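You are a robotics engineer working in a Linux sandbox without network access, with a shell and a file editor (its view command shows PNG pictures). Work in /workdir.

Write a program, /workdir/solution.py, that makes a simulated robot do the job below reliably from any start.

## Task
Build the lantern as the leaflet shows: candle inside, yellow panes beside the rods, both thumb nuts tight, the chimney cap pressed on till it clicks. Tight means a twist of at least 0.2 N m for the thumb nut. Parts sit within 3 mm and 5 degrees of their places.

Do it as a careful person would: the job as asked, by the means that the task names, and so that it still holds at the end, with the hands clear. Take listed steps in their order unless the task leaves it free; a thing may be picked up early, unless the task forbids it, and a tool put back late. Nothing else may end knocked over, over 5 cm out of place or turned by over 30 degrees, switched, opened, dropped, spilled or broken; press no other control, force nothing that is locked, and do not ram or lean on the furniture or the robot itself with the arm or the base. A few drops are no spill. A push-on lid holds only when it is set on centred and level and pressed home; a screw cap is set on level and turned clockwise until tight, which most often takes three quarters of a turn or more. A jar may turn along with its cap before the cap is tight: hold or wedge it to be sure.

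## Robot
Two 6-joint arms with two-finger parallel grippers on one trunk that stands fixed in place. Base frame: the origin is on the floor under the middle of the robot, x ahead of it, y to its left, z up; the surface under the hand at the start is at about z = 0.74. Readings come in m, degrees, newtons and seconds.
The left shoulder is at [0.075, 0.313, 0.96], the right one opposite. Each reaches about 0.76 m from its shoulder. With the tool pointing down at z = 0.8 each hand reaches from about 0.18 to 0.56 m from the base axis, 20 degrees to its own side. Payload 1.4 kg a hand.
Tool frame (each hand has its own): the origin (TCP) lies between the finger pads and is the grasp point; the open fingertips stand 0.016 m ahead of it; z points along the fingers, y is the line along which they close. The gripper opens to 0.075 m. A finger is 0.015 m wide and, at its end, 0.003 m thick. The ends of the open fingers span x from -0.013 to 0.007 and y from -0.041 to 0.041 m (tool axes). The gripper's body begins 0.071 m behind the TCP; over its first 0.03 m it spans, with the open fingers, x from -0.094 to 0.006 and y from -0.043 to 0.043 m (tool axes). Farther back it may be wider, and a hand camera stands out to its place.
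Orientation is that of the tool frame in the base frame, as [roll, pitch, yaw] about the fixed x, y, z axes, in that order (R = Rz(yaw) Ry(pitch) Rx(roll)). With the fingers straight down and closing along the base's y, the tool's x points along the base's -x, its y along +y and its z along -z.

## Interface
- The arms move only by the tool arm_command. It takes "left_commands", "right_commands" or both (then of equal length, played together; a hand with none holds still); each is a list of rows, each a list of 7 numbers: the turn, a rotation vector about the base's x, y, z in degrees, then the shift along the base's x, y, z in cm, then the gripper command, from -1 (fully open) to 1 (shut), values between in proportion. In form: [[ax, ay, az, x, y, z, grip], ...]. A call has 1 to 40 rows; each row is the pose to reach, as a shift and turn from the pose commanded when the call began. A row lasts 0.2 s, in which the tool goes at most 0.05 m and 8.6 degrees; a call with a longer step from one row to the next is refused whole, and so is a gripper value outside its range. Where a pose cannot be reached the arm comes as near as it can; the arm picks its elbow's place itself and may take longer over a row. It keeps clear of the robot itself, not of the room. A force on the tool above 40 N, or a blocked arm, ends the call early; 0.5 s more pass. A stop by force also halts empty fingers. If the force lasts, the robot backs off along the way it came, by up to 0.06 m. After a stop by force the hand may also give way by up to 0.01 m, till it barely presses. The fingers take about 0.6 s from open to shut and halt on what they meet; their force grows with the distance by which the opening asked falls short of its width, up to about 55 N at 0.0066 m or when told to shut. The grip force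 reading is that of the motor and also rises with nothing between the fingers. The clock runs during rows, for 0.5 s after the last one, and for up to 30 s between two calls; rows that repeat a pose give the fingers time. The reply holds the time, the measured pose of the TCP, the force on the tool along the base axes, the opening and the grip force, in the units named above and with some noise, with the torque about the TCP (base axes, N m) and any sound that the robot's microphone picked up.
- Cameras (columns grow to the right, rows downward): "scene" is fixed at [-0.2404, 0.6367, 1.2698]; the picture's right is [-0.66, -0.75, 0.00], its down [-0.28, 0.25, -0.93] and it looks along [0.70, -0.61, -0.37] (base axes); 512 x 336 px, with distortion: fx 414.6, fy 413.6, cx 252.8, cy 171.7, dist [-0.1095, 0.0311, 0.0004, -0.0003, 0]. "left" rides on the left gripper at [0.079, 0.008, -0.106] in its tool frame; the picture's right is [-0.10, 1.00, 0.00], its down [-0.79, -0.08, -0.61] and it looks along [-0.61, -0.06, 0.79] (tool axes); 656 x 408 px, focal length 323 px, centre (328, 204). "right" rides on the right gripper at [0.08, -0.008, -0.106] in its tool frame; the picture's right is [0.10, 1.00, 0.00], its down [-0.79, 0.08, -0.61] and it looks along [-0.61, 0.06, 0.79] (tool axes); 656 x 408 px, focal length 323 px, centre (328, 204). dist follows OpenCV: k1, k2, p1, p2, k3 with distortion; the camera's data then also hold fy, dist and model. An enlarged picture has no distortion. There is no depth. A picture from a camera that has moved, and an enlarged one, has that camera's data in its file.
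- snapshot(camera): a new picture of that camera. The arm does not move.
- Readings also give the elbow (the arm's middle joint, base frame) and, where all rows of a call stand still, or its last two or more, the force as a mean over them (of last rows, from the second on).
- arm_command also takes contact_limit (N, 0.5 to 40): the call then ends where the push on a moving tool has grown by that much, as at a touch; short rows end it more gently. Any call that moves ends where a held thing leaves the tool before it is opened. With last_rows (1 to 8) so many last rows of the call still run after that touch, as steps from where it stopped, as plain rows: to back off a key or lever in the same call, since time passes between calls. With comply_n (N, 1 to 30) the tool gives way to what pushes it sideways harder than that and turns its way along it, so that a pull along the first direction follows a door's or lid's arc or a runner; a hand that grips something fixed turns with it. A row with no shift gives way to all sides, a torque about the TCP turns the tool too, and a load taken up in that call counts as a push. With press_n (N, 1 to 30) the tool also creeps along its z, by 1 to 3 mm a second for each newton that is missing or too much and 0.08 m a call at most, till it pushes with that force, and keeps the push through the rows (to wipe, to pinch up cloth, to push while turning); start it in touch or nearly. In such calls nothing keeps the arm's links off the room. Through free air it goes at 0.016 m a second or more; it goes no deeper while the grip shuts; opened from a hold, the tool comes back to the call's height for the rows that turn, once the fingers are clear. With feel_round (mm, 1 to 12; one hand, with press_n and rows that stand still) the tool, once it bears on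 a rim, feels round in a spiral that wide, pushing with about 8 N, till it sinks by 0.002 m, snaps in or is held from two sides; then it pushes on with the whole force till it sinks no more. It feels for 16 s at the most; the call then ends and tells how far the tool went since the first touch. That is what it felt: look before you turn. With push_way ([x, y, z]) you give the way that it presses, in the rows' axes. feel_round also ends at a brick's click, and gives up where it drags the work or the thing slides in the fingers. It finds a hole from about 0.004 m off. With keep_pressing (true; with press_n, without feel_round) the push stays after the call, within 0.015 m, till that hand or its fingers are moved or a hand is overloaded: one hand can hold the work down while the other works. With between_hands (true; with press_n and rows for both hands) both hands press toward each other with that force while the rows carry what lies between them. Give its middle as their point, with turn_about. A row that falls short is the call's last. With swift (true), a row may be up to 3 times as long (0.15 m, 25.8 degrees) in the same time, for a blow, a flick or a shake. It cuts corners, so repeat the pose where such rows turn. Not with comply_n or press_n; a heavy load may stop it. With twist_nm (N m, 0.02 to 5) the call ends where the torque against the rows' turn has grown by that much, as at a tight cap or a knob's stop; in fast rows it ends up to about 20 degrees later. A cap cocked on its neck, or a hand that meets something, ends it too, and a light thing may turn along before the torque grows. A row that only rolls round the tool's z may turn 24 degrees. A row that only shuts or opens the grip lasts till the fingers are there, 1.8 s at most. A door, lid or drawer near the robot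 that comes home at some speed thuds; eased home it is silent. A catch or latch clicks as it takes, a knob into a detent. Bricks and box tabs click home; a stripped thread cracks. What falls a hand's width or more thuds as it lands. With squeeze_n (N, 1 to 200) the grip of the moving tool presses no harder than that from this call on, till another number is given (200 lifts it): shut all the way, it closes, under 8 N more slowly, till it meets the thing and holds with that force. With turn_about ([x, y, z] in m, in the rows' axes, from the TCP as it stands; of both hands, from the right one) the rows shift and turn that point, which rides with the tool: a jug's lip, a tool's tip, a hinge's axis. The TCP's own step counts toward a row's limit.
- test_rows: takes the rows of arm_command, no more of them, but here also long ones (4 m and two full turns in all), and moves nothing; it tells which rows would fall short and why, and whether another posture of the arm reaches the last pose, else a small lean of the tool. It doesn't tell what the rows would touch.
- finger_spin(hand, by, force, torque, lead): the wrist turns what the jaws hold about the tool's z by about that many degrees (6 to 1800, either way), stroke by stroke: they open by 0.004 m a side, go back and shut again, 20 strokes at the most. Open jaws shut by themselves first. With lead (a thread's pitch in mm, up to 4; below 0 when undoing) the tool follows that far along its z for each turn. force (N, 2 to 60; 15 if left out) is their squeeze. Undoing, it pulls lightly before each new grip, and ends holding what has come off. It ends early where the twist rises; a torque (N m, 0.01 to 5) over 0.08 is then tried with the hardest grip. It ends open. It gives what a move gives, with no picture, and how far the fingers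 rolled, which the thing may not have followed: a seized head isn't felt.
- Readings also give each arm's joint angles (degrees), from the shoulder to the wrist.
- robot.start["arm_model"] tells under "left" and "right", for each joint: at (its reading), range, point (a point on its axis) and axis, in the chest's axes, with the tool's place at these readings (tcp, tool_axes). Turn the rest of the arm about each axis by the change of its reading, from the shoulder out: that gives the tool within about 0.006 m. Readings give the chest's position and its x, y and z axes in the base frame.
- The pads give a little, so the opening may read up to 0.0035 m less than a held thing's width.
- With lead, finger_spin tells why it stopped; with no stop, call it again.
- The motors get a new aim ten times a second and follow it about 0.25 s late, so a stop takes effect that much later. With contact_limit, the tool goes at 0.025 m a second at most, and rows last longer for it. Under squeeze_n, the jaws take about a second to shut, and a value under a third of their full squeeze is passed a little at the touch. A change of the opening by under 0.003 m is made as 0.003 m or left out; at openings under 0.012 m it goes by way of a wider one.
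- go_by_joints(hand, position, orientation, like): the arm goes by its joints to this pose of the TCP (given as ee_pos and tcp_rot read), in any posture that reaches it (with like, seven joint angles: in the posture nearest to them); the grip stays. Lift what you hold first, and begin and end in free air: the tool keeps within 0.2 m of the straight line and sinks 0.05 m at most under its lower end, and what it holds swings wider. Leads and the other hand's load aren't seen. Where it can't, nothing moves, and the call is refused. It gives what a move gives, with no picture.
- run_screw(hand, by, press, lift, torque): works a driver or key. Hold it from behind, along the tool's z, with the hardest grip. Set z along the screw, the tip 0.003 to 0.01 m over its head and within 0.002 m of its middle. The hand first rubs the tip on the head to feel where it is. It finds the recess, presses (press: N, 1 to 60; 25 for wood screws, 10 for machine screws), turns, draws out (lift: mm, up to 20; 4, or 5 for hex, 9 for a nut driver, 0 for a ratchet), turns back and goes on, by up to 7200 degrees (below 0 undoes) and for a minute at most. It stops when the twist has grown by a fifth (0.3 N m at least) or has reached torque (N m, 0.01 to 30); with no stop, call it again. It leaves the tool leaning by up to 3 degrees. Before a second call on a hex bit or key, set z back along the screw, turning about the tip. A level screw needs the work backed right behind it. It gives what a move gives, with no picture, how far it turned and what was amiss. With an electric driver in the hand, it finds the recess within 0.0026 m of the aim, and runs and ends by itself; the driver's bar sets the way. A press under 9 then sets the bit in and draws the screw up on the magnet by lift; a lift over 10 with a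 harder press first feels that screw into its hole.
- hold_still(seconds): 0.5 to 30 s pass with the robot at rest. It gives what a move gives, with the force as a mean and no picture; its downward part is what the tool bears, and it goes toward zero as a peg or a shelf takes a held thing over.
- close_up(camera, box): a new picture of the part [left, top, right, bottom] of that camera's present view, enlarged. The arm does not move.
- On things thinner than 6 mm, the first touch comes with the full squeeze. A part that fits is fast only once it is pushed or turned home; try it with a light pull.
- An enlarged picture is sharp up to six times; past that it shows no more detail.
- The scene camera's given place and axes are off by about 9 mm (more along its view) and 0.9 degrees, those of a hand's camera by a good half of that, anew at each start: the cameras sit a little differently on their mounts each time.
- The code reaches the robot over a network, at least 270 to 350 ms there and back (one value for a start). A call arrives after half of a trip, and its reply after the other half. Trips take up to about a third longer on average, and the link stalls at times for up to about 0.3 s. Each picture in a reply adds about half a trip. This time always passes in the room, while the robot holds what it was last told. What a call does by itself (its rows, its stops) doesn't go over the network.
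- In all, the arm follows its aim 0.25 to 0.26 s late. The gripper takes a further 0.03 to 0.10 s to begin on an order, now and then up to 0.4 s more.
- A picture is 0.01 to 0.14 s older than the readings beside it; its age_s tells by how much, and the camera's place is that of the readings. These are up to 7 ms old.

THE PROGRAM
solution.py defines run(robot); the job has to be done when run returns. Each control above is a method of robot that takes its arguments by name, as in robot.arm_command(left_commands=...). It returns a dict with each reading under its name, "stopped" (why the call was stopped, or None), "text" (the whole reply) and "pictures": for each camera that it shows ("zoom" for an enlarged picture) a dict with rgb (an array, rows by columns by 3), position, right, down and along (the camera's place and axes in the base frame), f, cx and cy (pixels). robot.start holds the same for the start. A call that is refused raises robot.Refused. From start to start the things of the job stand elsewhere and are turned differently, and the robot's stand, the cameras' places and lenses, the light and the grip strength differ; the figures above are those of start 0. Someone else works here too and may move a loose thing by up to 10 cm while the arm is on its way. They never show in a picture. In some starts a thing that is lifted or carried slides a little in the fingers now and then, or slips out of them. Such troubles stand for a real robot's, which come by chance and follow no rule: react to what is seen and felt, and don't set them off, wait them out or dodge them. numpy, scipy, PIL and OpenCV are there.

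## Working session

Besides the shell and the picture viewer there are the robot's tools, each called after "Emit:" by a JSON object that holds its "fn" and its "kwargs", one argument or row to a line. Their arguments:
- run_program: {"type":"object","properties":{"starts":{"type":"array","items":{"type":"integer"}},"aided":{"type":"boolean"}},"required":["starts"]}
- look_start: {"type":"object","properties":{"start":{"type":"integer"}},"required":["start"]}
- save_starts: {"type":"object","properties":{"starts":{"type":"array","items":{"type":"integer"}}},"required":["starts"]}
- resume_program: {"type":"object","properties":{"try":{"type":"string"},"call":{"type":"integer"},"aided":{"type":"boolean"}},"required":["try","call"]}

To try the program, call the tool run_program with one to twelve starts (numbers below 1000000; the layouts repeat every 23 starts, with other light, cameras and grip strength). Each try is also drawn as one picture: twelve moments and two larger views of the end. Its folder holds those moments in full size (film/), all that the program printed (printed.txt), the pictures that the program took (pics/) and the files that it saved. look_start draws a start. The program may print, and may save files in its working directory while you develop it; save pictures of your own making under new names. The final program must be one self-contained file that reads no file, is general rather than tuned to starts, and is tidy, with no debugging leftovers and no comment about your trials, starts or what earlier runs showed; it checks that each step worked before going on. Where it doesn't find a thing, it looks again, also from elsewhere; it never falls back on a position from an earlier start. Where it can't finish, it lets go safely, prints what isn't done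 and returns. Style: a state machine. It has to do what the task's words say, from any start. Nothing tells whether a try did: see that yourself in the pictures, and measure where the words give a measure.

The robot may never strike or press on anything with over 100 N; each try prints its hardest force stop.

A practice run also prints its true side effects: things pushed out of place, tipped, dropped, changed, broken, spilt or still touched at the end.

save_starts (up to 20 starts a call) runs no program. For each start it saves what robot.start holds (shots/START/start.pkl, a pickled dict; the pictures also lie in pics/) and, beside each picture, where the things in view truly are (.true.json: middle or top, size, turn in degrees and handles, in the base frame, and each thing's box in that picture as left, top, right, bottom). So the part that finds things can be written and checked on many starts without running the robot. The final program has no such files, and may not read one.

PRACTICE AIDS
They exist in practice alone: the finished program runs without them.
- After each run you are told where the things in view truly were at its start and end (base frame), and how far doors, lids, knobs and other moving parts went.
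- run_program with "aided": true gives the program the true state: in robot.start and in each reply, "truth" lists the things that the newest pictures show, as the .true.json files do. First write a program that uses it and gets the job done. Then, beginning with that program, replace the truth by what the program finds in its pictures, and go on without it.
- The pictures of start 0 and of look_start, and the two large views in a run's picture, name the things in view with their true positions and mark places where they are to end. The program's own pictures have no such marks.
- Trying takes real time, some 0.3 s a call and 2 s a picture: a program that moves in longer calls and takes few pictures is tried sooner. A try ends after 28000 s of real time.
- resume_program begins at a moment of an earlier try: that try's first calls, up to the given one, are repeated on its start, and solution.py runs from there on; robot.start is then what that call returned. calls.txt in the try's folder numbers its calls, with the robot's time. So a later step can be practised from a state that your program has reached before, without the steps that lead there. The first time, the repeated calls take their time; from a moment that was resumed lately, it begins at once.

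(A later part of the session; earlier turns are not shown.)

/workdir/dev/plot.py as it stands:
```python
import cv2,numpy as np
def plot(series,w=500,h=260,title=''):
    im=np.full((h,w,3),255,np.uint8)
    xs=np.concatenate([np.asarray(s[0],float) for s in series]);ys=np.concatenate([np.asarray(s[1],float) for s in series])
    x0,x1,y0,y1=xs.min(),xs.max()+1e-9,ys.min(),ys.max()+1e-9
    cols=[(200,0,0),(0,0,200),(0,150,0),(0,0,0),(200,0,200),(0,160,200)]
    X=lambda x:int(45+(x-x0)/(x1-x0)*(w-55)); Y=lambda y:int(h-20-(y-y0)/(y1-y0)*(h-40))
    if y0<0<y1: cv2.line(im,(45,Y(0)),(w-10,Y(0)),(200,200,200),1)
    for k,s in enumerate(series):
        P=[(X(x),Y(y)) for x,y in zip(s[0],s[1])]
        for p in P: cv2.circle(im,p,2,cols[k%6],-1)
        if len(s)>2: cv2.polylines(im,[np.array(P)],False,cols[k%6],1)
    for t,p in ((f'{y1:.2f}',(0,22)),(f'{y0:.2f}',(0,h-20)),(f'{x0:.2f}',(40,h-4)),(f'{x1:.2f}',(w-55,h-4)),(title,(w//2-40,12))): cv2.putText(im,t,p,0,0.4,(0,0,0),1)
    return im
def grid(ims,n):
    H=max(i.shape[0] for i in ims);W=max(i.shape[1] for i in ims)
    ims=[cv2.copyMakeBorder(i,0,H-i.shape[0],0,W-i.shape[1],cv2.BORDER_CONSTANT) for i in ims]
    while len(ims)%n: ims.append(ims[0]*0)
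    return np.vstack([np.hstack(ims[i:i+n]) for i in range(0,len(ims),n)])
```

```bash
cd /workdir && cat src/70_handling.py src/75_fitting.py
```

```text
# ---------------------------------------------------------------- handling things

LIFT = 35 * MM
TILTS = (0, 10, -10, 20, -20, 30, -30, 45, -45, 60, -60, 75, -75, 90, -90, 120, -120, 135, -135)

# grip: the tool's pose in the thing's frame; end: the pose that the thing is taken to.
Plan = namedtuple("Plan", "arm grip end")


def grips(kind, tilts):
    """The ways to hold a thing, best first: a cost, and the grips that its symmetry makes alike."""
    period, found = kind.spin or kind.sides, []
    sides = range(0, 360 if any(kind.hold[:2]) else period, kind.sides)
    for tilt, shallower, side in itertools.product(tilts, range(0, 16 - kind.depth, 4)[:3], sides):
        R = tool_axes(side, tilt)
        G = pose((kind.hold - R[:, 2] * (kind.depth + shallower)) * MM, R)
        alike = [pose(R=turn(Z * spin)) @ G for spin in range(0, 360, period)]
        found.append(((tilt / 25) ** 2 + shallower, alike))
    return sorted(found, key=lambda entry: entry[0])


def wide_for(kind):
    """The opening with which the fingers go round a thing."""
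    return min(Arm.OPEN, (kind.width + 22) * MM)


def narrow_for(kind):
    """The opening with which the fingers leave a thing."""
    return (kind.width + 12) * MM


def backed(T, kind):
    """The tool's pose T, drawn back till the fingers are clear of a thing."""
    top = kind.shape.corners[:, 2].max() - kind.hold[2] * MM
    return T @ pose(-Z * max(45 * MM, top + 28 * MM))


class Handler(Finder):
    """Takes hold of things, carries them and slides them over the table."""

    def strain(self, arm, kind, T, opening, obstacles, lift=0.0):
        """How awkward it is to hold something with the tool at T and to lift it from there;
        infinite if the arm or the room does not allow it."""
        poses, room, gap = [T, backed(T, kind), rise(T, lift)], math.inf, 12 * MM
        for P in poses:
            room = min(room, arm.room(P))
            if room < 3:
                return math.inf
        for P in poses:
            gap = self.gap([(hand_shape(opening, True), np.eye(4))], P, obstacles, gap)
            if gap < 1.1 * MM:
                return math.inf
        return 16 / room + 10 * MM / gap + (arm.joints(T)[5] / 90) ** 2

    def plan(self, thing, targets, arms, tilts=TILTS, lift=LIFT):
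        """The best way to take a thing in one grip to the first target that allows it, or None."""
        kind, here, best, least = thing.kind, self.obstacles(), None, math.inf
        ways = list(itertools.product(grips(kind, tilts), arms))

        @lru_cache(maxsize=None)
        def taking(way):
            (_, alike), arm = ways[way]
            return [self.strain(arm, kind, thing.pose @ G, wide_for(kind), here, LIFT) for G in alike]

        for target in targets:
            there = [*self.obstacles(thing), Blocker(thing.shape, target, 0)]
            for way, ((cost, alike), arm) in enumerate(ways):
                if cost + 2 < least and cost + min(taking(way)) < least:
                    first = taking(way)
                    last = [self.strain(arm, kind, target @ G, narrow_for(kind), there, lift) for G in alike]
                    if cost + min(first) + min(last) < least:
                        grip, least = alike[np.argmin(first)], cost + min(first) + min(last)
                        best = Plan(arm, grip, target @ alike[np.argmin(last)] @ inverse(grip))
            if best:
                break
        return best

    def sweeps(self, thing, way):
        """The things that one would brush by sliding a thing through these poses."""
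        return [other for other in self.things if other not in self.group(thing) and any(
            gap_between(thing.shape, T, other.shape, other.pose, 15 * MM) < 15 * MM for T in way)]

    def plan_slide(self, thing, way, arms):
        """The best plans, one for each arm, to slide a thing through the poses; None if there are none."""
        kind, group, choices = thing.kind, self.group(thing), []
        stages = [(T, [*self.obstacles(*group), *(Blocker(part.shape, T @ inverse(thing.pose) @ part.pose, 0)
                                                  for part in group)])
                  for T in (way[0], way[-1], way[len(way) // 2])]
        for arm in arms:
            choices.append([])
            for cost, alike in grips(kind, (0, 10, 20, 30, 40, 50)):
                G = min(alike, key=lambda G: length(origin(way[-1] @ G) - ROOTS[arm.hand]))
                for T, obstacles in stages:
                    if cost < math.inf:
                        cost += self.strain(arm, kind, T @ G, wide_for(kind), obstacles) / 2
                if cost < math.inf:
                    choices[-1].append((cost, Plan(arm, G, way[-1])))
        hand = hand_shape(wide_for(kind), True)
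        for team in sorted(itertools.product(*choices), key=lambda team: sum(cost for cost, _ in team)):
            places = [(plan.grip, backed(plan.grip, kind)) for _, plan in team]
            if len(team) == 1 or all(gap_between(hand, A, hand, B, 0.04) > 0.035
                                     for A, B in itertools.product(*places)):
                return [plan for _, plan in team]
        return None

    def refresh(self, arm, thing):
        """Look at a thing, or at what it stands in, and put its pose right; tells if it is there."""
        whole = self.whole(thing)
        things, shape = self.frame(whole)
        picture = self.look(arm, apply(whole.pose, shape.corners), 3)
        if whole is self.base:
            return self.anchor(arm, picture)
        picture.blockers = self.blockers(arm, things)
        doubt = self.doubt(arm, whole.pose, vec(3, 3, 0.5) * MM, vec(0.5, 0.5, 2))
        fit = locate(picture, shape, whole.pose, doubt, enough=0.8)
        note(f"refresh {whole.kind.name}", [picture], shape, fit, step_between(whole.pose, fit.pose))  #DBG
        if fit.share < 0.68 or fit.count < 30:
            return False
        whole.put(fit.pose)
        return True

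    def take_hold(self, thing, plans):
        kind = thing.kind
        for arm, grip, _ in plans:
            arm.grip = arm.grip_for(wide_for(kind))
            self.travel(arm, backed(thing.pose @ grip, kind), exact=True, ask_way=arm is plans[0].arm)
            if not self.refresh(arm, thing):
                self.whole(thing).lost = True
                raise Trouble(f"the {kind.name} is not where it was")
        for arm, grip, _ in plans:
            T, arm.busy_with = thing.pose @ grip, kind
            above = between(backed(T, kind), T, 0.2)
            arm.settle([*arm.line(above, 10 * MM), *arm.line(T, 10 * MM, above)], Arm.GENTLY)
            say("at grasp", step_between(T, arm.pose))  #DBG
            arm.shut(kind.squeeze)
            say("shut", arm.opening, step_between(T, arm.pose))  #DBG
        if not all(plan.arm.grips(kind) for plan in plans):
            thing.lost = self.whole(thing).lost = True
            raise Trouble(f"the fingers missed the {kind.name}")

    def let_go(self, kind, *arms):
        """Take the strain off what the fingers hold, open them and draw back."""
        with suppress(Trouble):
            send({arm: [arm.aim(arm.q)] * 2 for arm in arms})
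        for arm in arms:
            arm.goal, arm.held = arm.q, None
            arm.set_fingers(narrow_for(kind))
        for arm in arms:
            arm.busy_with = None
            arm.move(backed(arm.aimed, kind), 8 * MM)

    def pick_up(self, thing, plan, lift=LIFT):
        arm = plan.arm
        self.take_hold(thing, [plan])
        thing.put(arm.pose @ centred(thing.kind, inverse(arm.pose) @ thing.pose, inverse(plan.grip)), arm)
        arm.held = thing
        arm.move(rise(arm.aimed, lift), 7 * MM)
        if not arm.grips(thing.kind):
            raise Trouble(f"the {thing.kind.name} slipped out of the fingers")

    def slide(self, thing, way, plans):
        """Slide a thing through the poses, pulling as hard as its friction turns out to need."""
        self.take_hold(thing, plans)
        arms, force = [plan.arm for plan in plans], thing.kind.weight / len(plans)
        grips_now = [inverse(thing.pose) @ arm.pose for arm in arms]
        for T in [*way[1:], *[way[-1]] * 4]:
            ends = [T @ grip for grip in grips_now]
            pulls = [level(origin(end) - origin(arm.pose)) for arm, end in zip(arms, ends)]
            if max(map(length, pulls)) < 5 * MM:
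                continue
            low = Z * (0.5 * thing.kind.hold[2] * MM)
            send({arm: [arm.aim(arm.joints(between(arm.pose, end, share)), unit(pull) * force - Z, -low @ end[:3, :3])
                        for share in (0.25, 0.5, 0.75, 1, 1)] for arm, end, pull in zip(arms, ends, pulls)})
            lag = np.mean([(origin(end) - origin(arm.pose)) @ unit(pull) for arm, end, pull in zip(arms, ends, pulls)])
            force = float(np.clip(force + 90 * lag, 0, 12))
            say("slide", T, force, *(step_between(end, arm.pose) for arm, end in zip(arms, ends)), [a.opening for a in arms])  #DBG
        miss = np.mean([origin(arm.pose) - origin(end) for arm, end in zip(arms, ends)], axis=0)
        if thing is self.base:
            self.calibration.place_base(shifted(way[-1], level(miss)), 4 * MM, 3)
        else:
            thing.put(shifted(way[-1], level(miss)))
        self.let_go(thing.kind, *arms)
        if not self.refresh(arms[0], thing):
            thing.lost = True
            raise Trouble(f"the {thing.kind.name} did not come along")


def centred(kind, found, planned):
    """Where a thing comes to lie in the tool's frame as the fingers shut on it."""
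    point = apply(found, vec(*kind.hold) * MM) * (1, 0, 1)
    return pose(point - planned[:3, :3] @ kind.hold * MM, planned[:3, :3])
# ---------------------------------------------------------------- fitting parts

TIGHT = 0.32  # N m as read: the twist that is asked for, and the wrist's own friction
SPARE_SPOTS = [(0.3, -0.27), (0.3, -0.34), (0.24, -0.22), (0.3, -0.41), (0.3, 0.27), (0.3, 0.34)]

# Where the parts go on the base (x, y and z in millimetres, and yaw), how high above its place
# a part first meets the lantern, and the tilts of the tool with which it may be put there.
Fitting = namedtuple("Fitting", "places entry tilts hands")
FITTINGS = {
    "candle": Fitting([(0, 0, 24, 0)], 10 * MM, TILTS[:7], "left or right"),
    "post": Fitting([(50 * i, 50 * j, 6, 0) for i, j in QUARTERS], 18 * MM, TILTS[:11], "left"),
    "red pane": Fitting([(0, 50 * j, 24, 0) for j in SIDES], 106 * MM, TILTS[:7], "left"),
    "yellow pane": Fitting([(50 * i, 0, 24, 90) for i in SIDES], 106 * MM, TILTS[:7], "left"),
    "roof": Fitting([(0, 0, 130.3, 0)], 15.7 * MM, TILTS[:9], "right"),
    "nut": Fitting([(80.1 * i, 0, 134, 0) for i in SIDES], 12 * MM, (0,), "left or right"),
    "cap": Fitting([(0, 0, 184, 0)], 9.5 * MM, (0,), "left or right")}


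def places_of(name):
    return [flat_pose(x * MM, y * MM, z * MM, yaw) for x, y, z, yaw in FITTINGS[name].places]


class Fitter(Handler):
    """Puts parts into their places, while the other hand's camera watches."""

    def spare_places(self, thing):
        """Free places on the table for a part: upright ones, those from which a squat part
        falls upright, then those in which it lies with its top away from the lantern."""
        others, stances = self.obstacles(thing), [(0, 0), (0, 90)]
        if thing.shape in FASTENERS:
            stances[1:1] = [(way, 28) for way in (0, 180, 90, -90)]
        if thing.shape is POST and cdist([thing.pose[:2, 3]], SPARE_SPOTS).min() > 20 * MM:
            stances.reverse()
        for (way, lean), (x, y) in itertools.product(stances, SPARE_SPOTS):
            R = turn(Z * (way + math.copysign(90, y))) @ turn(Y * lean)
            low = (thing.shape.corners @ R.T)[:, 2].min()
            T = pose((x, y, TABLE - low), R)
            if min(gap_between(thing.shape, T, o.shape, o.pose, 0.04) for o in others) > 0.039:
                yield T

    def set_aside(self, thing):
        """Set a part down where it is out of the way and easy to take."""
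        plan = self.plan(thing, self.spare_places(thing), self.arms)
        if plan is None:
            raise Trouble(f"no way to take the {thing.kind.name}")
        self.pick_up(thing, plan)
        self.put_down(plan.arm, plan.end)

    def put_away(self, arm):
        """Set the held part down on a spare place, in whatever grip it is."""
        thing = arm.held
        for T, spin in itertools.product(self.spare_places(thing), range(0, 360, 30)):
            T = turned(T, turn(Z * spin), apply(T, thing.shape.middle))
            if self.strain(arm, thing.kind, T @ inverse(thing.local), arm.opening, self.obstacles(thing)) < 9:
                return self.put_down(arm, T)
        raise Trouble(f"no room to put the {thing.kind.name} down")

    def put_down(self, arm, T):
        thing = arm.held
        tool = T @ inverse(thing.local)
        self.travel(arm, rise(tool, 18 * MM), exact=True)
        arm.move(rise(tool, -4 * MM), 4 * MM)
        T = shifted(T, level(origin(thing.pose) - origin(T)))
        thing.put(T if lean_of(T) > 45 else flat_pose(*T[:2, 3], TABLE, yaw_of(T)))
        self.let_go(thing.kind, arm)

    def shove(self, thing, way, arms):
        """Slide a thing along a way, or along its first half; or else clear that way first."""
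        in_the_way = self.sweeps(thing, way)
        if in_the_way:
            if in_the_way[0].kind.name not in FITTINGS:
                raise Trouble(f"the {in_the_way[0].kind.name} is in the way")
            return self.set_aside(in_the_way[0])
        for part in (way, way[:len(way) // 2 + 1]):
            plans = self.plan_slide(thing, part, arms)
            if plans:
                return self.slide(thing, part, plans)
        raise Trouble(f"no way to take hold of the {thing.kind.name}")

    def holding(self, arm, place, height):
        """The tool's pose that has the held part so high over its place."""
        return rise(self.base.pose @ place, height) @ inverse(arm.held.local)

    def offset(self, thing, place):
        """Where a part is from its place."""
        return origin(thing.pose) - origin(self.base.pose @ place)

    def engaged(self, thing, place):
        """Whether a part has gone into its place, if not yet all the way."""
        offset, entry = self.offset(thing, place), FITTINGS[thing.kind.name].entry
        return length(level(offset)) < 4 * MM and offset[2] < entry - 3.5 * MM and lean_of(thing.pose) < 4

    def watching(self, arm, place, T):
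        """A pose from which the other hand sees the held part from the side, the tool being at T."""
        thing, watcher = arm.held, self.other(arm)
        points = apply(T @ thing.local, thing.shape.skin)
        points = points[points[:, 2] < points[:, 2].min() + 30 * MM]
        if thing.shape is ROOF:
            points = np.vstack([points, points - Z * 0.1])
        handy = heading(self.base.centre - ROOTS[watcher.hand])
        azimuth = handy + np.clip(wrap(heading(T[:3, 1]) - handy, 180), -30, 30)
        return self.vantage(watcher, [thing], points, 0.27, 36, azimuth, beside=[T, self.holding(arm, place, 0)])

    def stand_by(self, arm, place):
        """Bring the held part over its place, and the other hand to where it sees it."""
        watcher, thing = self.other(arm), arm.held
        if self.engaged(thing, place):
            return self.travel(watcher, self.watching(arm, place, arm.pose), ask_way=False)
        T = self.holding(arm, place, FITTINGS[thing.kind.name].entry + 14 * MM)
        view = self.watching(arm, place, T)
        self.travel(watcher, view)
        self.travel(arm, T)
        self.travel(watcher, view, ask_way=False)

    def observe(self, arm, thing, doubts):
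        """Where both cameras show a part that is at or over the lantern; None if they don't."""
        viewers, pictures, T = (self.other(arm), arm), [], thing.pose
        points = np.vstack([apply(T, thing.shape.corners), apply(self.base.pose, BASE.corners)])
        for viewer in viewers:
            pictures.append(self.look(viewer, points, 2.5))
            self.anchor(viewer, pictures[-1])
        if min(picture.slack for picture in pictures) > 1 * MM:
            self.base.lost = True
            raise Trouble("the base is not where it was")
        for viewer, picture in zip(viewers, pictures):
            picture.blockers = self.blockers(viewer, [thing])
        T, fits = thing.pose, []
        for doubt in doubts:
            starts = [locate(picture, thing.shape, T, doubt, 0.8).pose for picture in pictures]
            fits.append(fit_edges(pictures, thing.shape, T, doubt, starts, (6, 4, 3)))
            if fits[-1].share > 0.8:
                break
        fit = max(fits, key=lambda fit: fit.share)
        note(f"observe {thing.kind.name}", pictures, thing.shape, fit, step_between(T, fit.pose), against_truth(self, thing, fit.pose), Quiet((T, doubts)))  #DBG
        if fit.share < 0.62:
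            return None
        return wick_up(pictures, fit.pose) if thing.shape is CANDLE and not arm.held else fit.pose

    def measure(self, arm):
        """Find how the held part truly lies in the fingers, between which it may have slid."""
        thing = arm.held
        rates = frame_rates(arm.pose, thing.pose)
        sliding = rates @ spread(vec(2, 0, 2) * MM, vec(0, 2, 0)) @ rates.T
        T = self.observe(arm, thing, [spread(1.5 * MM, 1) + sliding * much for much in (1, 16)])
        if T is None:
            raise Trouble(f"the {thing.kind.name} is not seen in the fingers")
        thing.put(T, arm)

    def lift_clear(self, arm, place):
        """If the held part touches its place, raise it off."""
        offset = self.offset(arm.held, place)
        short = FITTINGS[arm.held.kind.name].entry + 7.5 * MM - offset[2]
        if short > 5 * MM and length(level(offset)) < 20 * MM:
            arm.move(rise(arm.pose, short), 5 * MM)

    def poise(self, arm, place):
        """Bring the held part to rest exactly over its place."""
        thing = arm.held
        height = FITTINGS[thing.kind.name].entry + 4.5 * MM
        self.lift_clear(arm, place)
        for _ in range(3):
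            arm.settle(arm.line(self.holding(arm, place, height), 6 * MM), Arm.GENTLY)
            say("poised", self.offset(thing, place) * 1e3 - Z * height * 1e3)  #DBG
            if length(level(self.offset(thing, place))) < 0.7 * MM:
                break

    def seat(self, arm, place):
        """Lower the held part into its place as far as it goes lightly, looking after each move."""
        thing, entry = arm.held, FITTINGS[arm.held.kind.name].entry
        before, beyond = math.inf, 5 * MM
        for _ in range(8):
            self.measure(arm)
            height = self.offset(thing, place)[2]
            if not self.engaged(thing, place):
                self.poise(arm, place)
                arm.move(self.holding(arm, place, entry - 10 * MM), 2.5 * MM)
            elif thing.shape in FASTENERS or height < 1.5 * MM or before - 0.6 * MM < height < 3 * MM:
                return
            else:
                arm.move(self.holding(arm, place, -beyond), 6 * MM)
                before, beyond = height, beyond + 4 * MM
            say("lowered", self.offset(thing, place) * 1e3, (arm.q - arm.goal).round(2).tolist())  #DBG
        raise Trouble(f"the {thing.kind.name} does not go home")

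    def hand_over(self, arm):
        """Count the held part as sitting on the lantern, to be looked at anew once it is fast."""
        thing, arm.held = arm.held, None
        thing.put(thing.pose, self.base)
        thing.fast, thing.lost, self.base.lost = False, True, True

    def stroke(self, arm, place):
        """Joint angles, a degree apart, by which the hand can turn a nut clockwise."""
        nut, G = rise(self.base.pose @ place, 1.5 * MM), grips(KINDS["nut"], (0,))[0][1][0]
        joints = [arm.joints(nut @ flat_pose(0, 0, 0, -yaw) @ G) for yaw in range(720)]
        runs = itertools.groupby(joints, key=lambda q: joint_room(q) > 4)
        run = max((list(run) for possible, run in runs if possible), key=len, default=[])
        if len(run) < 45:
            raise Trouble(f"the {arm.hand} arm has no room to turn the nut")
        return run[max(0, len(run) - 169) // 2:][:169]

    def regrasp(self, arm, stroke, squeeze):
        """Open the fingers, go back to the start of a stroke and shut them on the nut again."""
        here = np.argmin([abs(q[5] - arm.q[5]) for q in stroke])
        arm.goal = arm.q
        arm.set_fingers(wide_for(KINDS["nut"]))
        arm.settle(stroke[:here + 1:21][::-1], Arm.GENTLY, swift=True)
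        arm.shut(squeeze)
        if not arm.grips(KINDS["nut"]):
            raise Trouble("the fingers missed the nut")

    def screw_down(self, arm, nut, place):
        """Run the nut down in quick strokes and make its last turn in short steps, till the
        wrist has felt it tight in two fresh grips."""
        stroke, felt_tight = self.stroke(arm, place), 0
        free_turns = min(self.offset(nut, place)[2], THREAD) / PITCH - 0.6
        for _ in range(int(free_turns * 360 / len(stroke))):
            self.regrasp(arm, stroke, nut.kind.squeeze)
            arm.twist(stroke[::14], swift=True)
            say("stroke", arm.moment[2], arm.opening)  #DBG
        for _ in range(1400 // len(stroke)):
            self.regrasp(arm, stroke, 200)
            step = 3 if felt_tight else 7
            for k in range(step, len(stroke), 3 * step):
                torque = arm.twist(stroke[k:k + 3 * step:step])
                if "nutlog" in CONFIG: self.look(arm)  #DBG
                say("step", k, torque, arm.opening, arm.pose, (arm.q - arm.goal).round(2).tolist(), [(t["centre"], t["yaw"]) for t in truth("nut") + truth("lantern base") if "nutlog" in CONFIG and length(np.subtract(t["centre"], origin(arm.pose))) < 0.13])  #DBG
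                if torque > TIGHT:
                    break
            felt_tight = felt_tight + 1 if torque > TIGHT else 0
            if felt_tight == 2:
                return
        raise Trouble("the nut does not get tight")

    def press_home(self, arm, cap):
        """Set the fingertips on the cap's shoulder and press harder and harder till it snaps on."""
        T = pose(origin(cap.pose) + Z * 38 * MM, tool_axes(heading(-arm.pose[:3, 0])))
        self.let_go(cap.kind, arm)
        arm.busy_with, arm.grip = cap.kind, arm.grip_for(26 * MM)
        arm.settle(arm.line(T, 8 * MM), Arm.GENTLY, squeeze_n=200)
        for force in range(3, 42, 3):
            sunk = T[2, 3] - arm.pose[2, 3]
            if sunk > 20 * MM:
                break
            heard = arm.play([arm.joints(rise(T, -sunk))] * 3, -Z * force)["text"].partition("heard:")[2]
            say("press", force, (origin(arm.pose) - origin(T)) * 1e3, heard, DEV["robot"].last[arm.hand + "_force"], arm.opening * 1e3)  #DBG
            if "snap" in heard or "click" in heard:
                return
        raise Trouble("the cap does not click")

    def settled(self, thing, T, place):
        """Take a part that is seen at T as fitted, if that is its place; tells if it is."""
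        thing.put(T)
        thing.fitted = thing.fast and self.engaged(thing, place) and length(self.offset(thing, place)) < 3.2 * MM
        if thing.fitted:
            x, y, _ = apply(inverse(self.base.pose), origin(T))
            exact = flat_pose(x, y, place[2, 3], yaw_of(T) - yaw_of(self.base.pose))
            thing.parent, thing.local = self.base, exact if thing.shape is ROOF else place
        return thing.fitted

    def release(self, arm, place):
        """Let go of a part that is home, and see that it stays there."""
        thing, home = arm.held, self.base.pose @ place
        thing.put(home)
        self.let_go(thing.kind, arm)
        T = self.observe(arm, thing, [spread(1.5 * MM, 1), spread(8 * MM, 5)])
        thing.lost = T is None
        if T is None or not self.settled(thing, T, place):
            raise Trouble(f"the {thing.kind.name} did not stay in its place")

    def open_places(self, name):
        taken = [origin(thing.local) for thing in self.named(name) if thing.fitted]
        return [T for T in places_of(name) if all(length(origin(T) - spot) > 20 * MM for spot in taken)]

    def loose(self, name):
        return [thing for thing in self.named(name) if not thing.fitted]
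```

```bash
cd /workdir && cat dev/base.py dev/v.py dev/main.py dev/build.py; ls runs/030_start3 runs/030_start3/pics runs/030_start3/dbg runs/030_start3/ck | head -150
```

```text
import glob,pickle,json,sys,os,time
for _f in sorted(glob.glob('/workdir/src/*.py')): exec(compile(open(_f).read(),_f,'exec'))
sys.path.insert(0,'/workdir/dev')
from plot import plot,grid
np.set_printoptions(precision=4,suppress=True,linewidth=200)
def campose(p): return pose(p['position'],Rotation.from_matrix(np.c_[p['right'],p['down'],p['along']]).as_matrix())
def loadpic(run,k):
    f=glob.glob(f'/workdir/runs/{run}/pics/{k:03d}_*.png')[0]
    d=json.load(open(f[:-4]+'.json')); d['rgb']=cv2.imread(f)[:,:,::-1].copy(); return d
def pic(run,k,slack=.002):
    d=loadpic(run,k); return Picture(d,campose(d),slack)
def draw(pic,items,sc=1,flip=True,txt='',sp=5):
    im=cv2.resize(pic.rgb[:,:,::-1],None,fx=sc,fy=sc,interpolation=cv2.INTER_CUBIC if sc>=1 else cv2.INTER_AREA)
    cols=[(0,0,255),(255,0,255),(255,128,0),(255,255,255),(0,255,255)]
    for i,it in enumerate(items):
        shape,T=it[:2]; P,W=facing_edges(pic,shape,T,sp/min(sc,1))
        U=pic.pixels(apply(T,P))
        for u in U[pic.shows(U)]: 
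            v=(u+0.5)*sc-0.5
            cv2.circle(im,(int(round(v[0]*16)),int(round(v[1]*16))),10,cols[i%5],-1,cv2.LINE_AA,4)
    if flip: im=im[::-1,::-1].copy()
    cv2.putText(im,txt,(3,14),0,0.5,(0,255,255),1)
    return im
def show(ims,n,f='a'): cv2.imwrite(f'/workdir/tmp/{f}.png',grid(ims,n))
def bundle(make,params,views,fixed=(),reaches=(10,6,4,3,2),prior=None,psd=1.0):
    """views: list of [[(picture,key,offset)],T,blockers]; make(key,**params) (mm); fits parameters and poses"""
    names=[k for k in params if k not in fixed]; p0=dict(params)
    for reach in reaches:
        cache={}
        def shp(key,k=None,e=0):
            if (key,k,e) not in cache: cache[key,k,e]=make(key,**({**params,k:params[k]+e} if k else params))
            return cache[key,k,e]
        data=[]
        for vi,(pics,T,others) in enumerate(views):
            for pic,key in pics:
                sh=shp(key); eye=apply(inverse(T),pic.eye); sp=6*length(sh.middle-eye)/pic.f
                P,W=sh.samples(eye,sp); px,n=edge_pixels(pic,T,P,W)
                keep=pic.shows(px)&~sh.hides(eye,2*P-eye if sh.smooth else P,-0.12e-3)&(np.abs((W*unit(P-eye)).sum(1))<.985)
                for o in others:
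                    bk=inverse(o.pose); keep&=~o.shape.hides(apply(bk,pic.eye),apply(bk@T,P),o.margin)
                if not keep.any(): continue
                px,n=px[keep],n[keep]; off,_=pic.edges_near(px,n,reach)
                off=np.take_along_axis(off,np.abs(off).argmin(1)[:,None],1)[:,0]
                m=EdgeMatch.__new__(EdgeMatch); m.picture,m.points,m.normals=pic,P[keep],n
                Jp=m.rates(T); Js=[]
                for k in names:
                    for e in (1e-4,-1e-4):
                        P2,_=shp(key,k,e).samples(eye,sp)
                        if len(P2)==len(P): break
                    Js.append(((pic.pixels(apply(T,P2[keep]))-px)*n).sum(1)/e if len(P2)==len(P) else 0*off)
                ok=np.abs(off)<1e3; data.append((vi,np.c_[Jp,np.array(Js).T][ok],off[ok]))
        nv=6*len(views); x=np.zeros(nv+len(names))
        for it in range(8):
            H=np.diag(np.r_[np.tile(1/np.square(prior[1]) if prior else [1e4]*3+[0.1]*3,len(views)),[1/psd**2]*len(names)]); b=np.zeros(len(x))
            if prior: b[:nv]=np.diag(H)[:nv]*np.concatenate([step_between(v[1],t) for v,t in zip(views,prior[0])])
            R=[]
            for vi,J,r in data:
                ix=np.r_[6*vi:6*vi+6,nv:len(x)]; e=r-J@x[ix]; R.append(e)
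                w=1/(1+(e/max(0.6,reach*0.25))**2)**2; H[np.ix_(ix,ix)]+=J.T@(J*w[:,None]); b[ix]+=J.T@(w*r)
            x=np.linalg.solve(H,b)
        for vi,v in enumerate(views): v[1]=nudged(v[1],x[6*vi:6*vi+6])
        for k,d in zip(names,x[nv:]): params[k]+=d
    sd=np.sqrt(np.diag(np.linalg.inv(H)))[nv:]
    print('median resid %.2f'%np.median(np.abs(np.concatenate(R))),' '.join(f'{k}={params[k]:.2f}({s:.2f})' for k,s in zip(names,sd)))
    return params
exec(compile(open('/workdir/dev/tail.py').read().replace("json.load(open('/workdir/dev/config.json'))","{}"),'tail','exec'))
def rundir(r):
    g=sorted(glob.glob(f'/workdir/runs/{r}*')); return g[-1]
"""v.py RUN ncols scale pattern... : draws saved fits"""
from base import *
ims=[]
for run in sys.argv[1].split(','):
  for d in sorted(glob.glob(f'/workdir/runs/{run}')):
    for pat in sys.argv[4:]:
        for f in sorted(glob.glob(f'{d}/dbg/*{pat}*.pkl')):
            label,ps,shape,fit,more,tr=load(f)
            for p in ps:
                items=[(shape,fit.pose)] if fit else []
                ims.append(draw(p,items,float(sys.argv[3]),txt=d.split('start')[-1]+' '+os.path.basename(f)[:-4]+(f' {fit.share:.2f}' if fit else '')))
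show(ims,int(sys.argv[2]))
def against_truth(w, thing, T):
    """the fitted pose's centre relative to the base, less the true one (base axes, mm)"""
    b = truth('lantern base'); nm = {'post': 'grooved post', 'red pane': 'red glass', 'yellow pane': 'yellow glass', 'candle': 'candle', 'roof': 'lantern roof', 'nut': 'thumb nut', 'cap': 'chimney cap'}[thing.kind.name]
    ts = truth(nm)
    if not b or not ts: return ''
    rel = apply(T, thing.shape.middle) - w.base.centre
    t = min(ts, key=lambda t: length(np.subtract(t['centre'], b[0]['centre']) - rel))
    return f"vs truth {((rel - np.subtract(t['centre'], b[0]['centre'])) * 1e3).round(1)} tilt {t.get('tilt')}"

def checkpoint(job, state):
    os.makedirs('ck', exist_ok=True); job.state = state
    dump(job, f"ck/{DEV['robot'].calls}.pkl"); say('=====', state, job.part.kind.name if job.part and state in ('fetch', 'regrip') else '')
    return CONFIG.get('until') in (state, f'{state}:{job.part and job.part.kind.name}') or job.setbacks > int(CONFIG.get('setbacks', 99)) or os.path.exists('/workdir/STOP')

def run(robot):
    robot = DEV['robot'] = Wrap(robot)
    for k in CONFIG.get('skip', '').split(','): FITTINGS.pop(k.replace('_', ' '), None)
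    try:
        if 'ck' in CONFIG:
            job = load('/workdir/runs/' + CONFIG['ck'] + '.pkl'); robot.calls = int(CONFIG['ck'].split('/')[-1])
            if 'do' in CONFIG: exec(open(f"/workdir/dev/{CONFIG['do']}.py").read(), globals(), globals().update(job=job, robot=robot) or globals())
            state = CONFIG.get('state', job.state)
        else:
            job, state = Job(robot), 'survey'
        job.work(state)
        say('END')
    except Exception:
        import traceback; say(traceback.format_exc())
    print(' ' * 2500)
"""build.py [final] [key=value ...]: writes /workdir/solution.py"""
import glob,sys,json,re
src=''
for f in sorted(glob.glob('/workdir/src/*.py')): src+=('\n\n' if src else '')+open(f).read().rstrip('\n')+'\n'
args=dict(a.split('=',1) if '=' in a else (a,1) for a in sys.argv[1:])
if 'final' in args:
    src=''.join(l for l in src.splitlines(True) if '#DBG' not in l)
else:
    src+=open('/workdir/dev/tail.py').read().replace("json.load(open('/workdir/dev/config.json'))",repr(args))
    src+='\n'+open('/workdir/dev/'+args.get('main','main')+'.py').read()
compile(src,'solution.py','exec'); open('/workdir/solution.py','w').write(src); print(len(src.splitlines()),'lines')
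runs/030_start3:
calls.txt
ck
dbg
film
film.png
pics
printed.txt
replies.txt
solution.py
trace.txt

runs/030_start3/ck:
0.pkl
132.pkl
176.pkl
220.pkl
23.pkl
264.pkl
308.pkl
88.pkl

runs/030_start3/dbg:
001_fingers.pkl
002_fingers.pkl
005_large_base.pkl
007_anchor.pkl
009_anchor.pkl
011_anchor.pkl
013_anchor.pkl
016_anchor.pkl
018_anchor.pkl
020_anchor.pkl
022_anchor.pkl
025_large_rack.pkl
028_large_roof.pkl
029_large_board.pkl
034_identify_nut.pkl
038_identify_cap.pkl
042_identify_nut.pkl
046_identify_candle.pkl
052_identify_candle.pkl
058_identify_candle.pkl
064_identify_candle.pkl
070_identify_candle.pkl
076_identify_candle.pkl
082_identify_candle.pkl
088_identify_candle.pkl
094_identify_candle.pkl
100_identify_candle.pkl
108_identify_candle.pkl
114_identify_candle.pkl
120_identify_candle.pkl
126_identify_candle.pkl
132_identify_candle.pkl
138_identify_candle.pkl
144_identify_candle.pkl
152_identify_candle.pkl
158_identify_candle.pkl
164_identify_candle.pkl
170_identify_candle.pkl
176_identify_candle.pkl
182_identify_candle.pkl
188_identify_candle.pkl
196_identify_candle.pkl
202_identify_candle.pkl
208_identify_candle.pkl
214_identify_candle.pkl
220_identify_candle.pkl
226_identify_candle.pkl
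232_identify_candle.pkl
240_identify_candle.pkl
246_identify_candle.pkl
252_identify_candle.pkl
258_identify_candle.pkl
264_identify_candle.pkl
270_identify_candle.pkl
276_identify_candle.pkl
284_identify_candle.pkl
290_identify_candle.pkl
296_identify_candle.pkl
302_identify_candle.pkl
308_identify_candle.pkl

runs/030_start3/pics:
000_left.json
000_left.png
000_right.json
000_right.png
000_scene.json
000_scene.png
001_left.json
001_left.png
002_right.json
002_right.png
006_right.json
006_right.png
009_zoom.json
009_zoom.png
011_zoom.json
011_zoom.png
014_zoom.json
014_zoom.png
016_zoom.json
016_zoom.png
020_zoom.json
020_zoom.png
023_zoom.json
023_zoom.png
025_zoom.json
025_zoom.png
028_zoom.json
028_zoom.png
032_left.json
032_left.png
033_left.json
033_left.png
036_right.json
036_right.png
037_right.json
037_right.png
039_right.json
039_right.png
041_zoom.json
041_zoom.png
044_zoom.json
044_zoom.png
047_zoom.json
047_zoom.png
049_zoom.json
049_zoom.png
052_zoom.json
052_zoom.png
054_zoom.json
054_zoom.png
057_zoom.json
057_zoom.png
059_zoom.json
059_zoom.png
062_right.json
062_right.png
065_zoom.json
065_zoom.png
068_zoom.json
068_zoom.png
071_right.json
071_right.png
074_zoom.json
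074_zoom.png
077_zoom.json
```

```bash
cd /workdir && W=220 ./s 030_start3 | head -90
```

```text
## /workdir/runs/030_start3
0 t0 ===== survey 
1 t0 fingers share 0.97 n 144 [[-4.6 3.2 5.3] yaw -0.1 lean 0.1]
2 t0 fingers share 0.96 n 144 [[-3.1 -0.4 10.5] yaw -0.2 lean 0.3]
5 t7 large base share 0.95 n 343 [[452.1 26. 721.3] yaw 72.8 lean 3.2]
23 t48 ===== find 
25 t50 large rack share 0.92 n 697 [[557. 316.7 737.6] yaw -0.8 lean 0.4]
26 t50 redness [0.13, 0.28, 1.1, 1.4] [np.float64(-0.06), np.float64(-0.02), np.float64(0.02), np.float64(0.06)]
28 t60 large roof share 0.81 n 185 [[650.7 -245.9 747.3] yaw 98.2 lean 0.1]
29 t60 large board share 0.99 n 88 [[558. -203.5 736.8] yaw 1.8 lean 0.0]
34 t72 identify nut share 0.92 n 258 [[427.1 -192.9 739.5] yaw 0.0 lean 0.2] [(0.95, 'nut', 0), (0.7, 'nut', 180), (0.62, 'nut', 3), (0.41, 'cap', 31), (0.4, 'nut', 34)]
34 t72 found nut [[427.1 -192.9 739.5] yaw 0.0 lean 0.2]
38 t82 identify cap share 0.99 n 250 [[496.7 -342.2 739.7] yaw 0.0 lean 0.2] [(1.02, 'cap', 0), (0.81, 'cap', 6), (0.74, 'cap', 180), (0.56, 'cap', 34), (0.51, 'cap', 10)]
38 t82 found cap [[496.7 -342.2 739.7] yaw 0.0 lean 0.2]
42 t91 identify nut share 0.98 n 261 [[484.2 -231.3 749.7] yaw 0.0 lean 0.2] [(1.01, 'nut', 0), (0.72, 'nut', 180), (0.47, 'nut', 28), (0.42, 'nut', 28), (0.37, 'nut', 57)]
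42 t91 found nut [[484.2 -231.3 749.7] yaw 0.0 lean 0.2]
46 t102 identify candle share 0.06 n 412 [[634.7 555.3 740.4] yaw 0.0 lean 1.4] [(0.09, 'candle', 1), (0.03, 'candle', 90), (0.02, 'candle', 69), (0.01, 'candle', 65), (0.01, 'candle', 91)]
52 t120 identify candle share 0.46 n 374 [[721.5 -32.1 760.6] yaw 5.7 lean 91.0] [(0.46, 'candle', 91), (0.35, 'candle', 89), (0.2, 'candle', 69), (0.14, 'candle', 0), (0.05, 'candle', 66)]
58 t141 identify candle share 0.26 n 305 [[730.9 126.5 755.4] yaw 98.8 lean 92.8] [(0.26, 'candle', 93), (0.26, 'candle', 91), (0.23, 'candle', 68), (0.14, 'candle', 0), (0.11, 'candle', 85)]
64 t182 identify candle share 0.24 n 125 [[147.7 -87.6 739.6] yaw -0.0 lean 0.5] [(0.27, 'candle', 1), (0.03, 'candle', 71), (0.02, 'candle', 71), (0.0, 'candle', 90), (0.0, 'candle', 90)]
70 t200 identify candle share 0.19 n 327 [[724.4 -6.8 724.9] yaw 1.8 lean 0.5] [(0.22, 'candle', 1), (0.17, 'candle', 65), (0.17, 'candle', 72), (0.14, 'candle', 91), (0.14, 'candle', 90)]
76 t214 identify candle share 0.21 n 323 [[489. -480.3 735.3] yaw 0.0 lean 1.2] [(0.24, 'candle', 1), (0.23, 'candle', 74), (0.23, 'candle', 80), (0.15, 'candle', 101), (0.1, 'candle', 100)]
82 t230 identify candle share 0.49 n 352 [[715.9 -18.5 765.6] yaw -12.0 lean 89.5] [(0.49, 'candle', 90), (0.48, 'candle', 90), (0.31, 'candle', 71), (0.27, 'candle', 1), (0.12, 'candle', 80)]
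88 t274 identify candle share 0.40 n 128 [[104.9 41. 757.8] yaw 94.8 lean 91.4] [(0.4, 'candle', 91), (0.32, 'candle', 1), (0.07, 'candle', 71), (0.0, 'candle', 70), (0.0, 'candle', 90)]
88 t274 TROUBLE find not to be seen: candle
88 t274 ===== recover 
88 t274 ===== find 
94 t292 identify candle share 0.05 n 363 [[732.4 644. 736.6] yaw 0.0 lean 0.2] [(0.08, 'candle', 0), (0.01, 'candle', 91), (0.0, 'candle', 63), (0.0, 'candle', 71), (0.0, 'candle', 90)]
100 t307 identify candle share 0.47 n 372 [[716.4 -87.1 762.8] yaw 169.4 lean 88.6] [(0.47, 'candle', 89), (0.46, 'candle', 91), (0.29, 'candle', 74), (0.25, 'candle', 1), (0.07, 'candle', 67)]
108 t359 identify candle share 0.29 n 120 [[146. -96.9 739.6] yaw -0.0 lean 1.1] [(0.32, 'candle', 1), (0.3, 'candle', 80), (0.0, 'candle', 70), (0.0, 'candle', 90), (0.0, 'candle', 90)]
114 t378 identify candle share 0.17 n 294 [[552.6 -439.2 760.6] yaw -20.7 lean 92.0] [(0.17, 'candle', 92), (0.15, 'candle', 71), (0.1, 'candle', 1), (0.09, 'candle', 95), (0.05, 'candle', 46)]
120 t391 identify candle share 0.29 n 378 [[473.2 -458.7 766.9] yaw 46.8 lean 91.7] [(0.29, 'candle', 92), (0.26, 'candle', 68), (0.25, 'candle', 90), (0.24, 'candle', 1), (0.18, 'candle', 101)]
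126 t408 identify candle share 0.42 n 217 [[679.3 326.2 748.7] yaw -121.2 lean 82.7] [(0.42, 'candle', 83), (0.17, 'candle', 72), (0.14, 'candle', 0), (0.04, 'candle', 89), (0.03, 'candle', 92)]
132 t423 identify candle share 0.25 n 354 [[380.1 -507.2 752.5] yaw -2.8 lean 1.9] [(0.28, 'candle', 2), (0.19, 'candle', 73), (0.18, 'candle', 92), (0.18, 'candle', 89), (0.15, 'candle', 67)]
132 t423 TROUBLE find not to be seen: candle
132 t423 ===== recover 
132 t423 ===== find 
138 t440 identify candle share 0.26 n 301 [[655.8 607.2 753.1] yaw -178.0 lean 83.3] [(0.26, 'candle', 83), (0.14, 'candle', 83), (0.09, 'candle', 66), (0.07, 'candle', 0), (0.07, 'candle', 69)]
144 t453 identify candle share 0.47 n 319 [[715.7 -85.8 764. ] yaw 162.6 lean 88.3] [(0.47, 'candle', 88), (0.29, 'candle', 71), (0.29, 'candle', 91), (0.25, 'candle', 73), (0.22, 'candle', 1)]
152 t501 identify candle share 0.31 n 115 [[152. -128.2 734.1] yaw -0.0 lean 0.7] [(0.34, 'candle', 1), (0.03, 'candle', 67), (0.02, 'candle', 90), (0.0, 'candle', 90), (0.0, 'candle', 70)]
158 t518 identify candle share 0.41 n 346 [[700.7 -78. 770.9] yaw -0.2 lean 89.8] [(0.41, 'candle', 90), (0.35, 'candle', 90), (0.31, 'candle', 74), (0.29, 'candle', 73), (0.26, 'candle', 1)]
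164 t534 identify candle share 0.24 n 332 [[511.7 -540.5 731.6] yaw 0.1 lean 0.7] [(0.27, 'candle', 1), (0.27, 'candle', 70), (0.19, 'candle', 74), (0.16, 'candle', 93), (0.13, 'candle', 85)]
170 t548 identify candle share 0.28 n 399 [[736.8 -66.4 755.8] yaw 110.8 lean 71.8] [(0.28, 'candle', 72), (0.21, 'candle', 90), (0.17, 'candle', 89), (0.16, 'candle', 1), (np.float64(0.04), 'candle', 64)]
176 t565 identify candle share 0.32 n 347 [[433.3 -527.4 751.6] yaw 155.7 lean 69.6] [(0.32, 'candle', 70), (0.24, 'candle', 1), (0.23, 'candle', 92), (0.21, 'candle', 87), (0.11, 'candle', 68)]
176 t565 TROUBLE find not to be seen: candle
176 t565 ===== recover 
176 t565 ===== find 
182 t582 identify candle share 0.31 n 359 [[721.1 -33.1 761.9] yaw 20.7 lean 91.4] [(0.31, 'candle', 91), (0.28, 'candle', 90), (0.27, 'candle', 72), (0.21, 'candle', 61), (0.13, 'candle', 1)]
188 t597 identify candle share 0.43 n 364 [[714.9 -86.8 764.4] yaw 79.3 lean 83.3] [(0.43, 'candle', 83), (0.42, 'candle', 90), (0.29, 'candle', 72), (0.26, 'candle', 67), (0.23, 'candle', 1)]
196 t650 identify candle share 0.29 n 112 [[147.2 -93.1 739.3] yaw -0.0 lean 0.7] [(0.32, 'candle', 1), (0.05, 'candle', 69), (0.04, 'candle', 66), (0.0, 'candle', 90), (0.0, 'candle', 90)]
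202 t666 identify candle share 0.42 n 376 [[707.7 -81.6 766.2] yaw -27.8 lean 92.5] [(0.42, 'candle', 92), (0.27, 'candle', 63), (0.25, 'candle', 1), (0.15, 'candle', 91), (0.15, 'candle', 69)]
208 t680 identify candle share 0.26 n 410 [[475.4 -467.8 766.3] yaw -179.4 lean 89.1] [(0.26, 'candle', 89), (0.25, 'candle', 89), (0.23, 'candle', 77), (0.19, 'candle', 71), (0.19, 'candle', 1)]
214 t698 identify candle share 0.39 n 292 [[708. 24.7 762.6] yaw -106.5 lean 65.2] [(np.float64(0.29), 'candle', 65), (0.2, 'candle', 1), (np.float64(0.17), 'candle', 69), (np.float64(0.13), 'candle', 96), (np.float64(0.
220 t746 identify candle share 0.35 n 90 [[143.6 39.8 738.8] yaw 0.0 lean 1.8] [(0.38, 'candle', 2), (0.03, 'candle', 70), (0.0, 'candle', 70), (0.0, 'candle', 90), (0.0, 'candle', 90)]
220 t746 TROUBLE find not to be seen: candle
220 t746 ===== recover 
220 t746 ===== find 
226 t762 identify candle share 0.44 n 310 [[717. -91.6 761.3] yaw 177.1 lean 90.0] [(0.44, 'candle', 90), (0.37, 'candle', 89), (0.33, 'candle', 72), (0.26, 'candle', 72), (0.23, 'candle', 0)]
232 t775 identify candle share 0.19 n 304 [[428.2 291.1 752.8] yaw -121.8 lean 71.5] [(0.19, 'candle', 72), (0.19, 'candle', 0), (0.15, 'candle', 77), (0.08, 'candle', 91), (0.08, 'candle', 72)]
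240 t822 identify candle share 0.49 n 81 [[150.2 -87.6 757.3] yaw -65.8 lean 67.5] [(0.49, 'candle', 68), (0.3, 'candle', 0), (0.0, 'candle', 70), (0.0, 'candle', 90), (0.0, 'candle', 90)]
246 t836 identify candle share 0.25 n 235 [[746.8 -71.4 748.9] yaw -151.2 lean 70.4] [(0.25, 'candle', 70), (0.24, 'candle', 87), (0.21, 'candle', 65), (0.16, 'candle', 91), (0.15, 'candle', 1)]
252 t850 identify candle share 0.27 n 365 [[440.8 -489.4 740. ] yaw 0.0 lean 0.8] [(0.3, 'candle', 1), (0.26, 'candle', 89), (0.25, 'candle', 90), (0.24, 'candle', 63), (0.09, 'candle', 70)]
258 t868 identify candle share 0.34 n 348 [[711.9 -93.7 761.1] yaw 176.9 lean 90.0] [(0.34, 'candle', 90), (0.29, 'candle', 89), (0.24, 'candle', 70), (0.19, 'candle', 74), (0.1, 'candle', 0)]
264 t908 identify candle share 0.16 n 14 [[143.3 68. 757.8] yaw 89.8 lean 68.2] [(0.16, 'candle', 68), (0.15, 'candle', 0), (0.05, 'candle', 70), (0.0, 'candle', 90), (0.0, 'candle', 90)]
264 t908 TROUBLE find not to be seen: candle
264 t908 ===== recover 
264 t908 ===== find 
270 t926 identify candle share 0.36 n 332 [[727.2 -82.9 753.4] yaw 169.4 lean 88.6] [(0.36, 'candle', 89), (0.27, 'candle', 70), (0.26, 'candle', 66), (0.26, 'candle', 93), (0.22, 'candle', 1)]
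276 t942 identify candle share 0.37 n 341 [[714.5 -31.5 761.7] yaw 73.6 lean 91.9] [(0.37, 'candle', 92), (0.34, 'candle', 70), (0.29, 'candle', 71), (0.2, 'candle', 89), (0.18, 'candle', 1)]
284 t966 identify candle share 0.00 n 300 [[241. 381.9 740. ] yaw 0.0 lean 0.0] [(0.03, 'candle', 0), (0.0, 'candle', 70), (0.0, 'candle', 70), (0.0, 'candle', 90), (0.0, 'candle', 90)]
290 t980 identify candle share 0.38 n 325 [[761.6 -78.7 753.8] yaw -95.1 lean 89.8] [(0.38, 'candle', 90), (0.28, 'candle', 88), (0.26, 'candle', 72), (0.17, 'candle', 0), (0.16, 'candle', 69)]
296 t996 identify candle share 0.27 n 349 [[490.4 -533.9 759.9] yaw 76.3 lean 91.0] [(0.27, 'candle', 91), (0.26, 'candle', 90), (0.21, 'candle', 1), (0.15, 'candle', 75), (0.14, 'candle', 62)]
302 t1010 identify candle share 0.29 n 392 [[737.4 -65.8 755.6] yaw 111.7 lean 71.8] [(0.29, 'candle', 72), (0.22, 'candle', 91), (0.15, 'candle', 1), (0.11, 'candle', 89), (np.float64(0.06), 'candle', 65)]
308 t1058 identify candle share 0.27 n 133 [[151.8 87.6 733.5] yaw -0.0 lean 0.4] [(0.3, 'candle', 0), (0.02, 'candle', 70), (0.01, 'candle', 69), (0.0, 'candle', 90), (0.0, 'candle', 90)]
308 t1058 TROUBLE find not to be seen: candle
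308 t1058 ===== recover 
308 t1058 END
```

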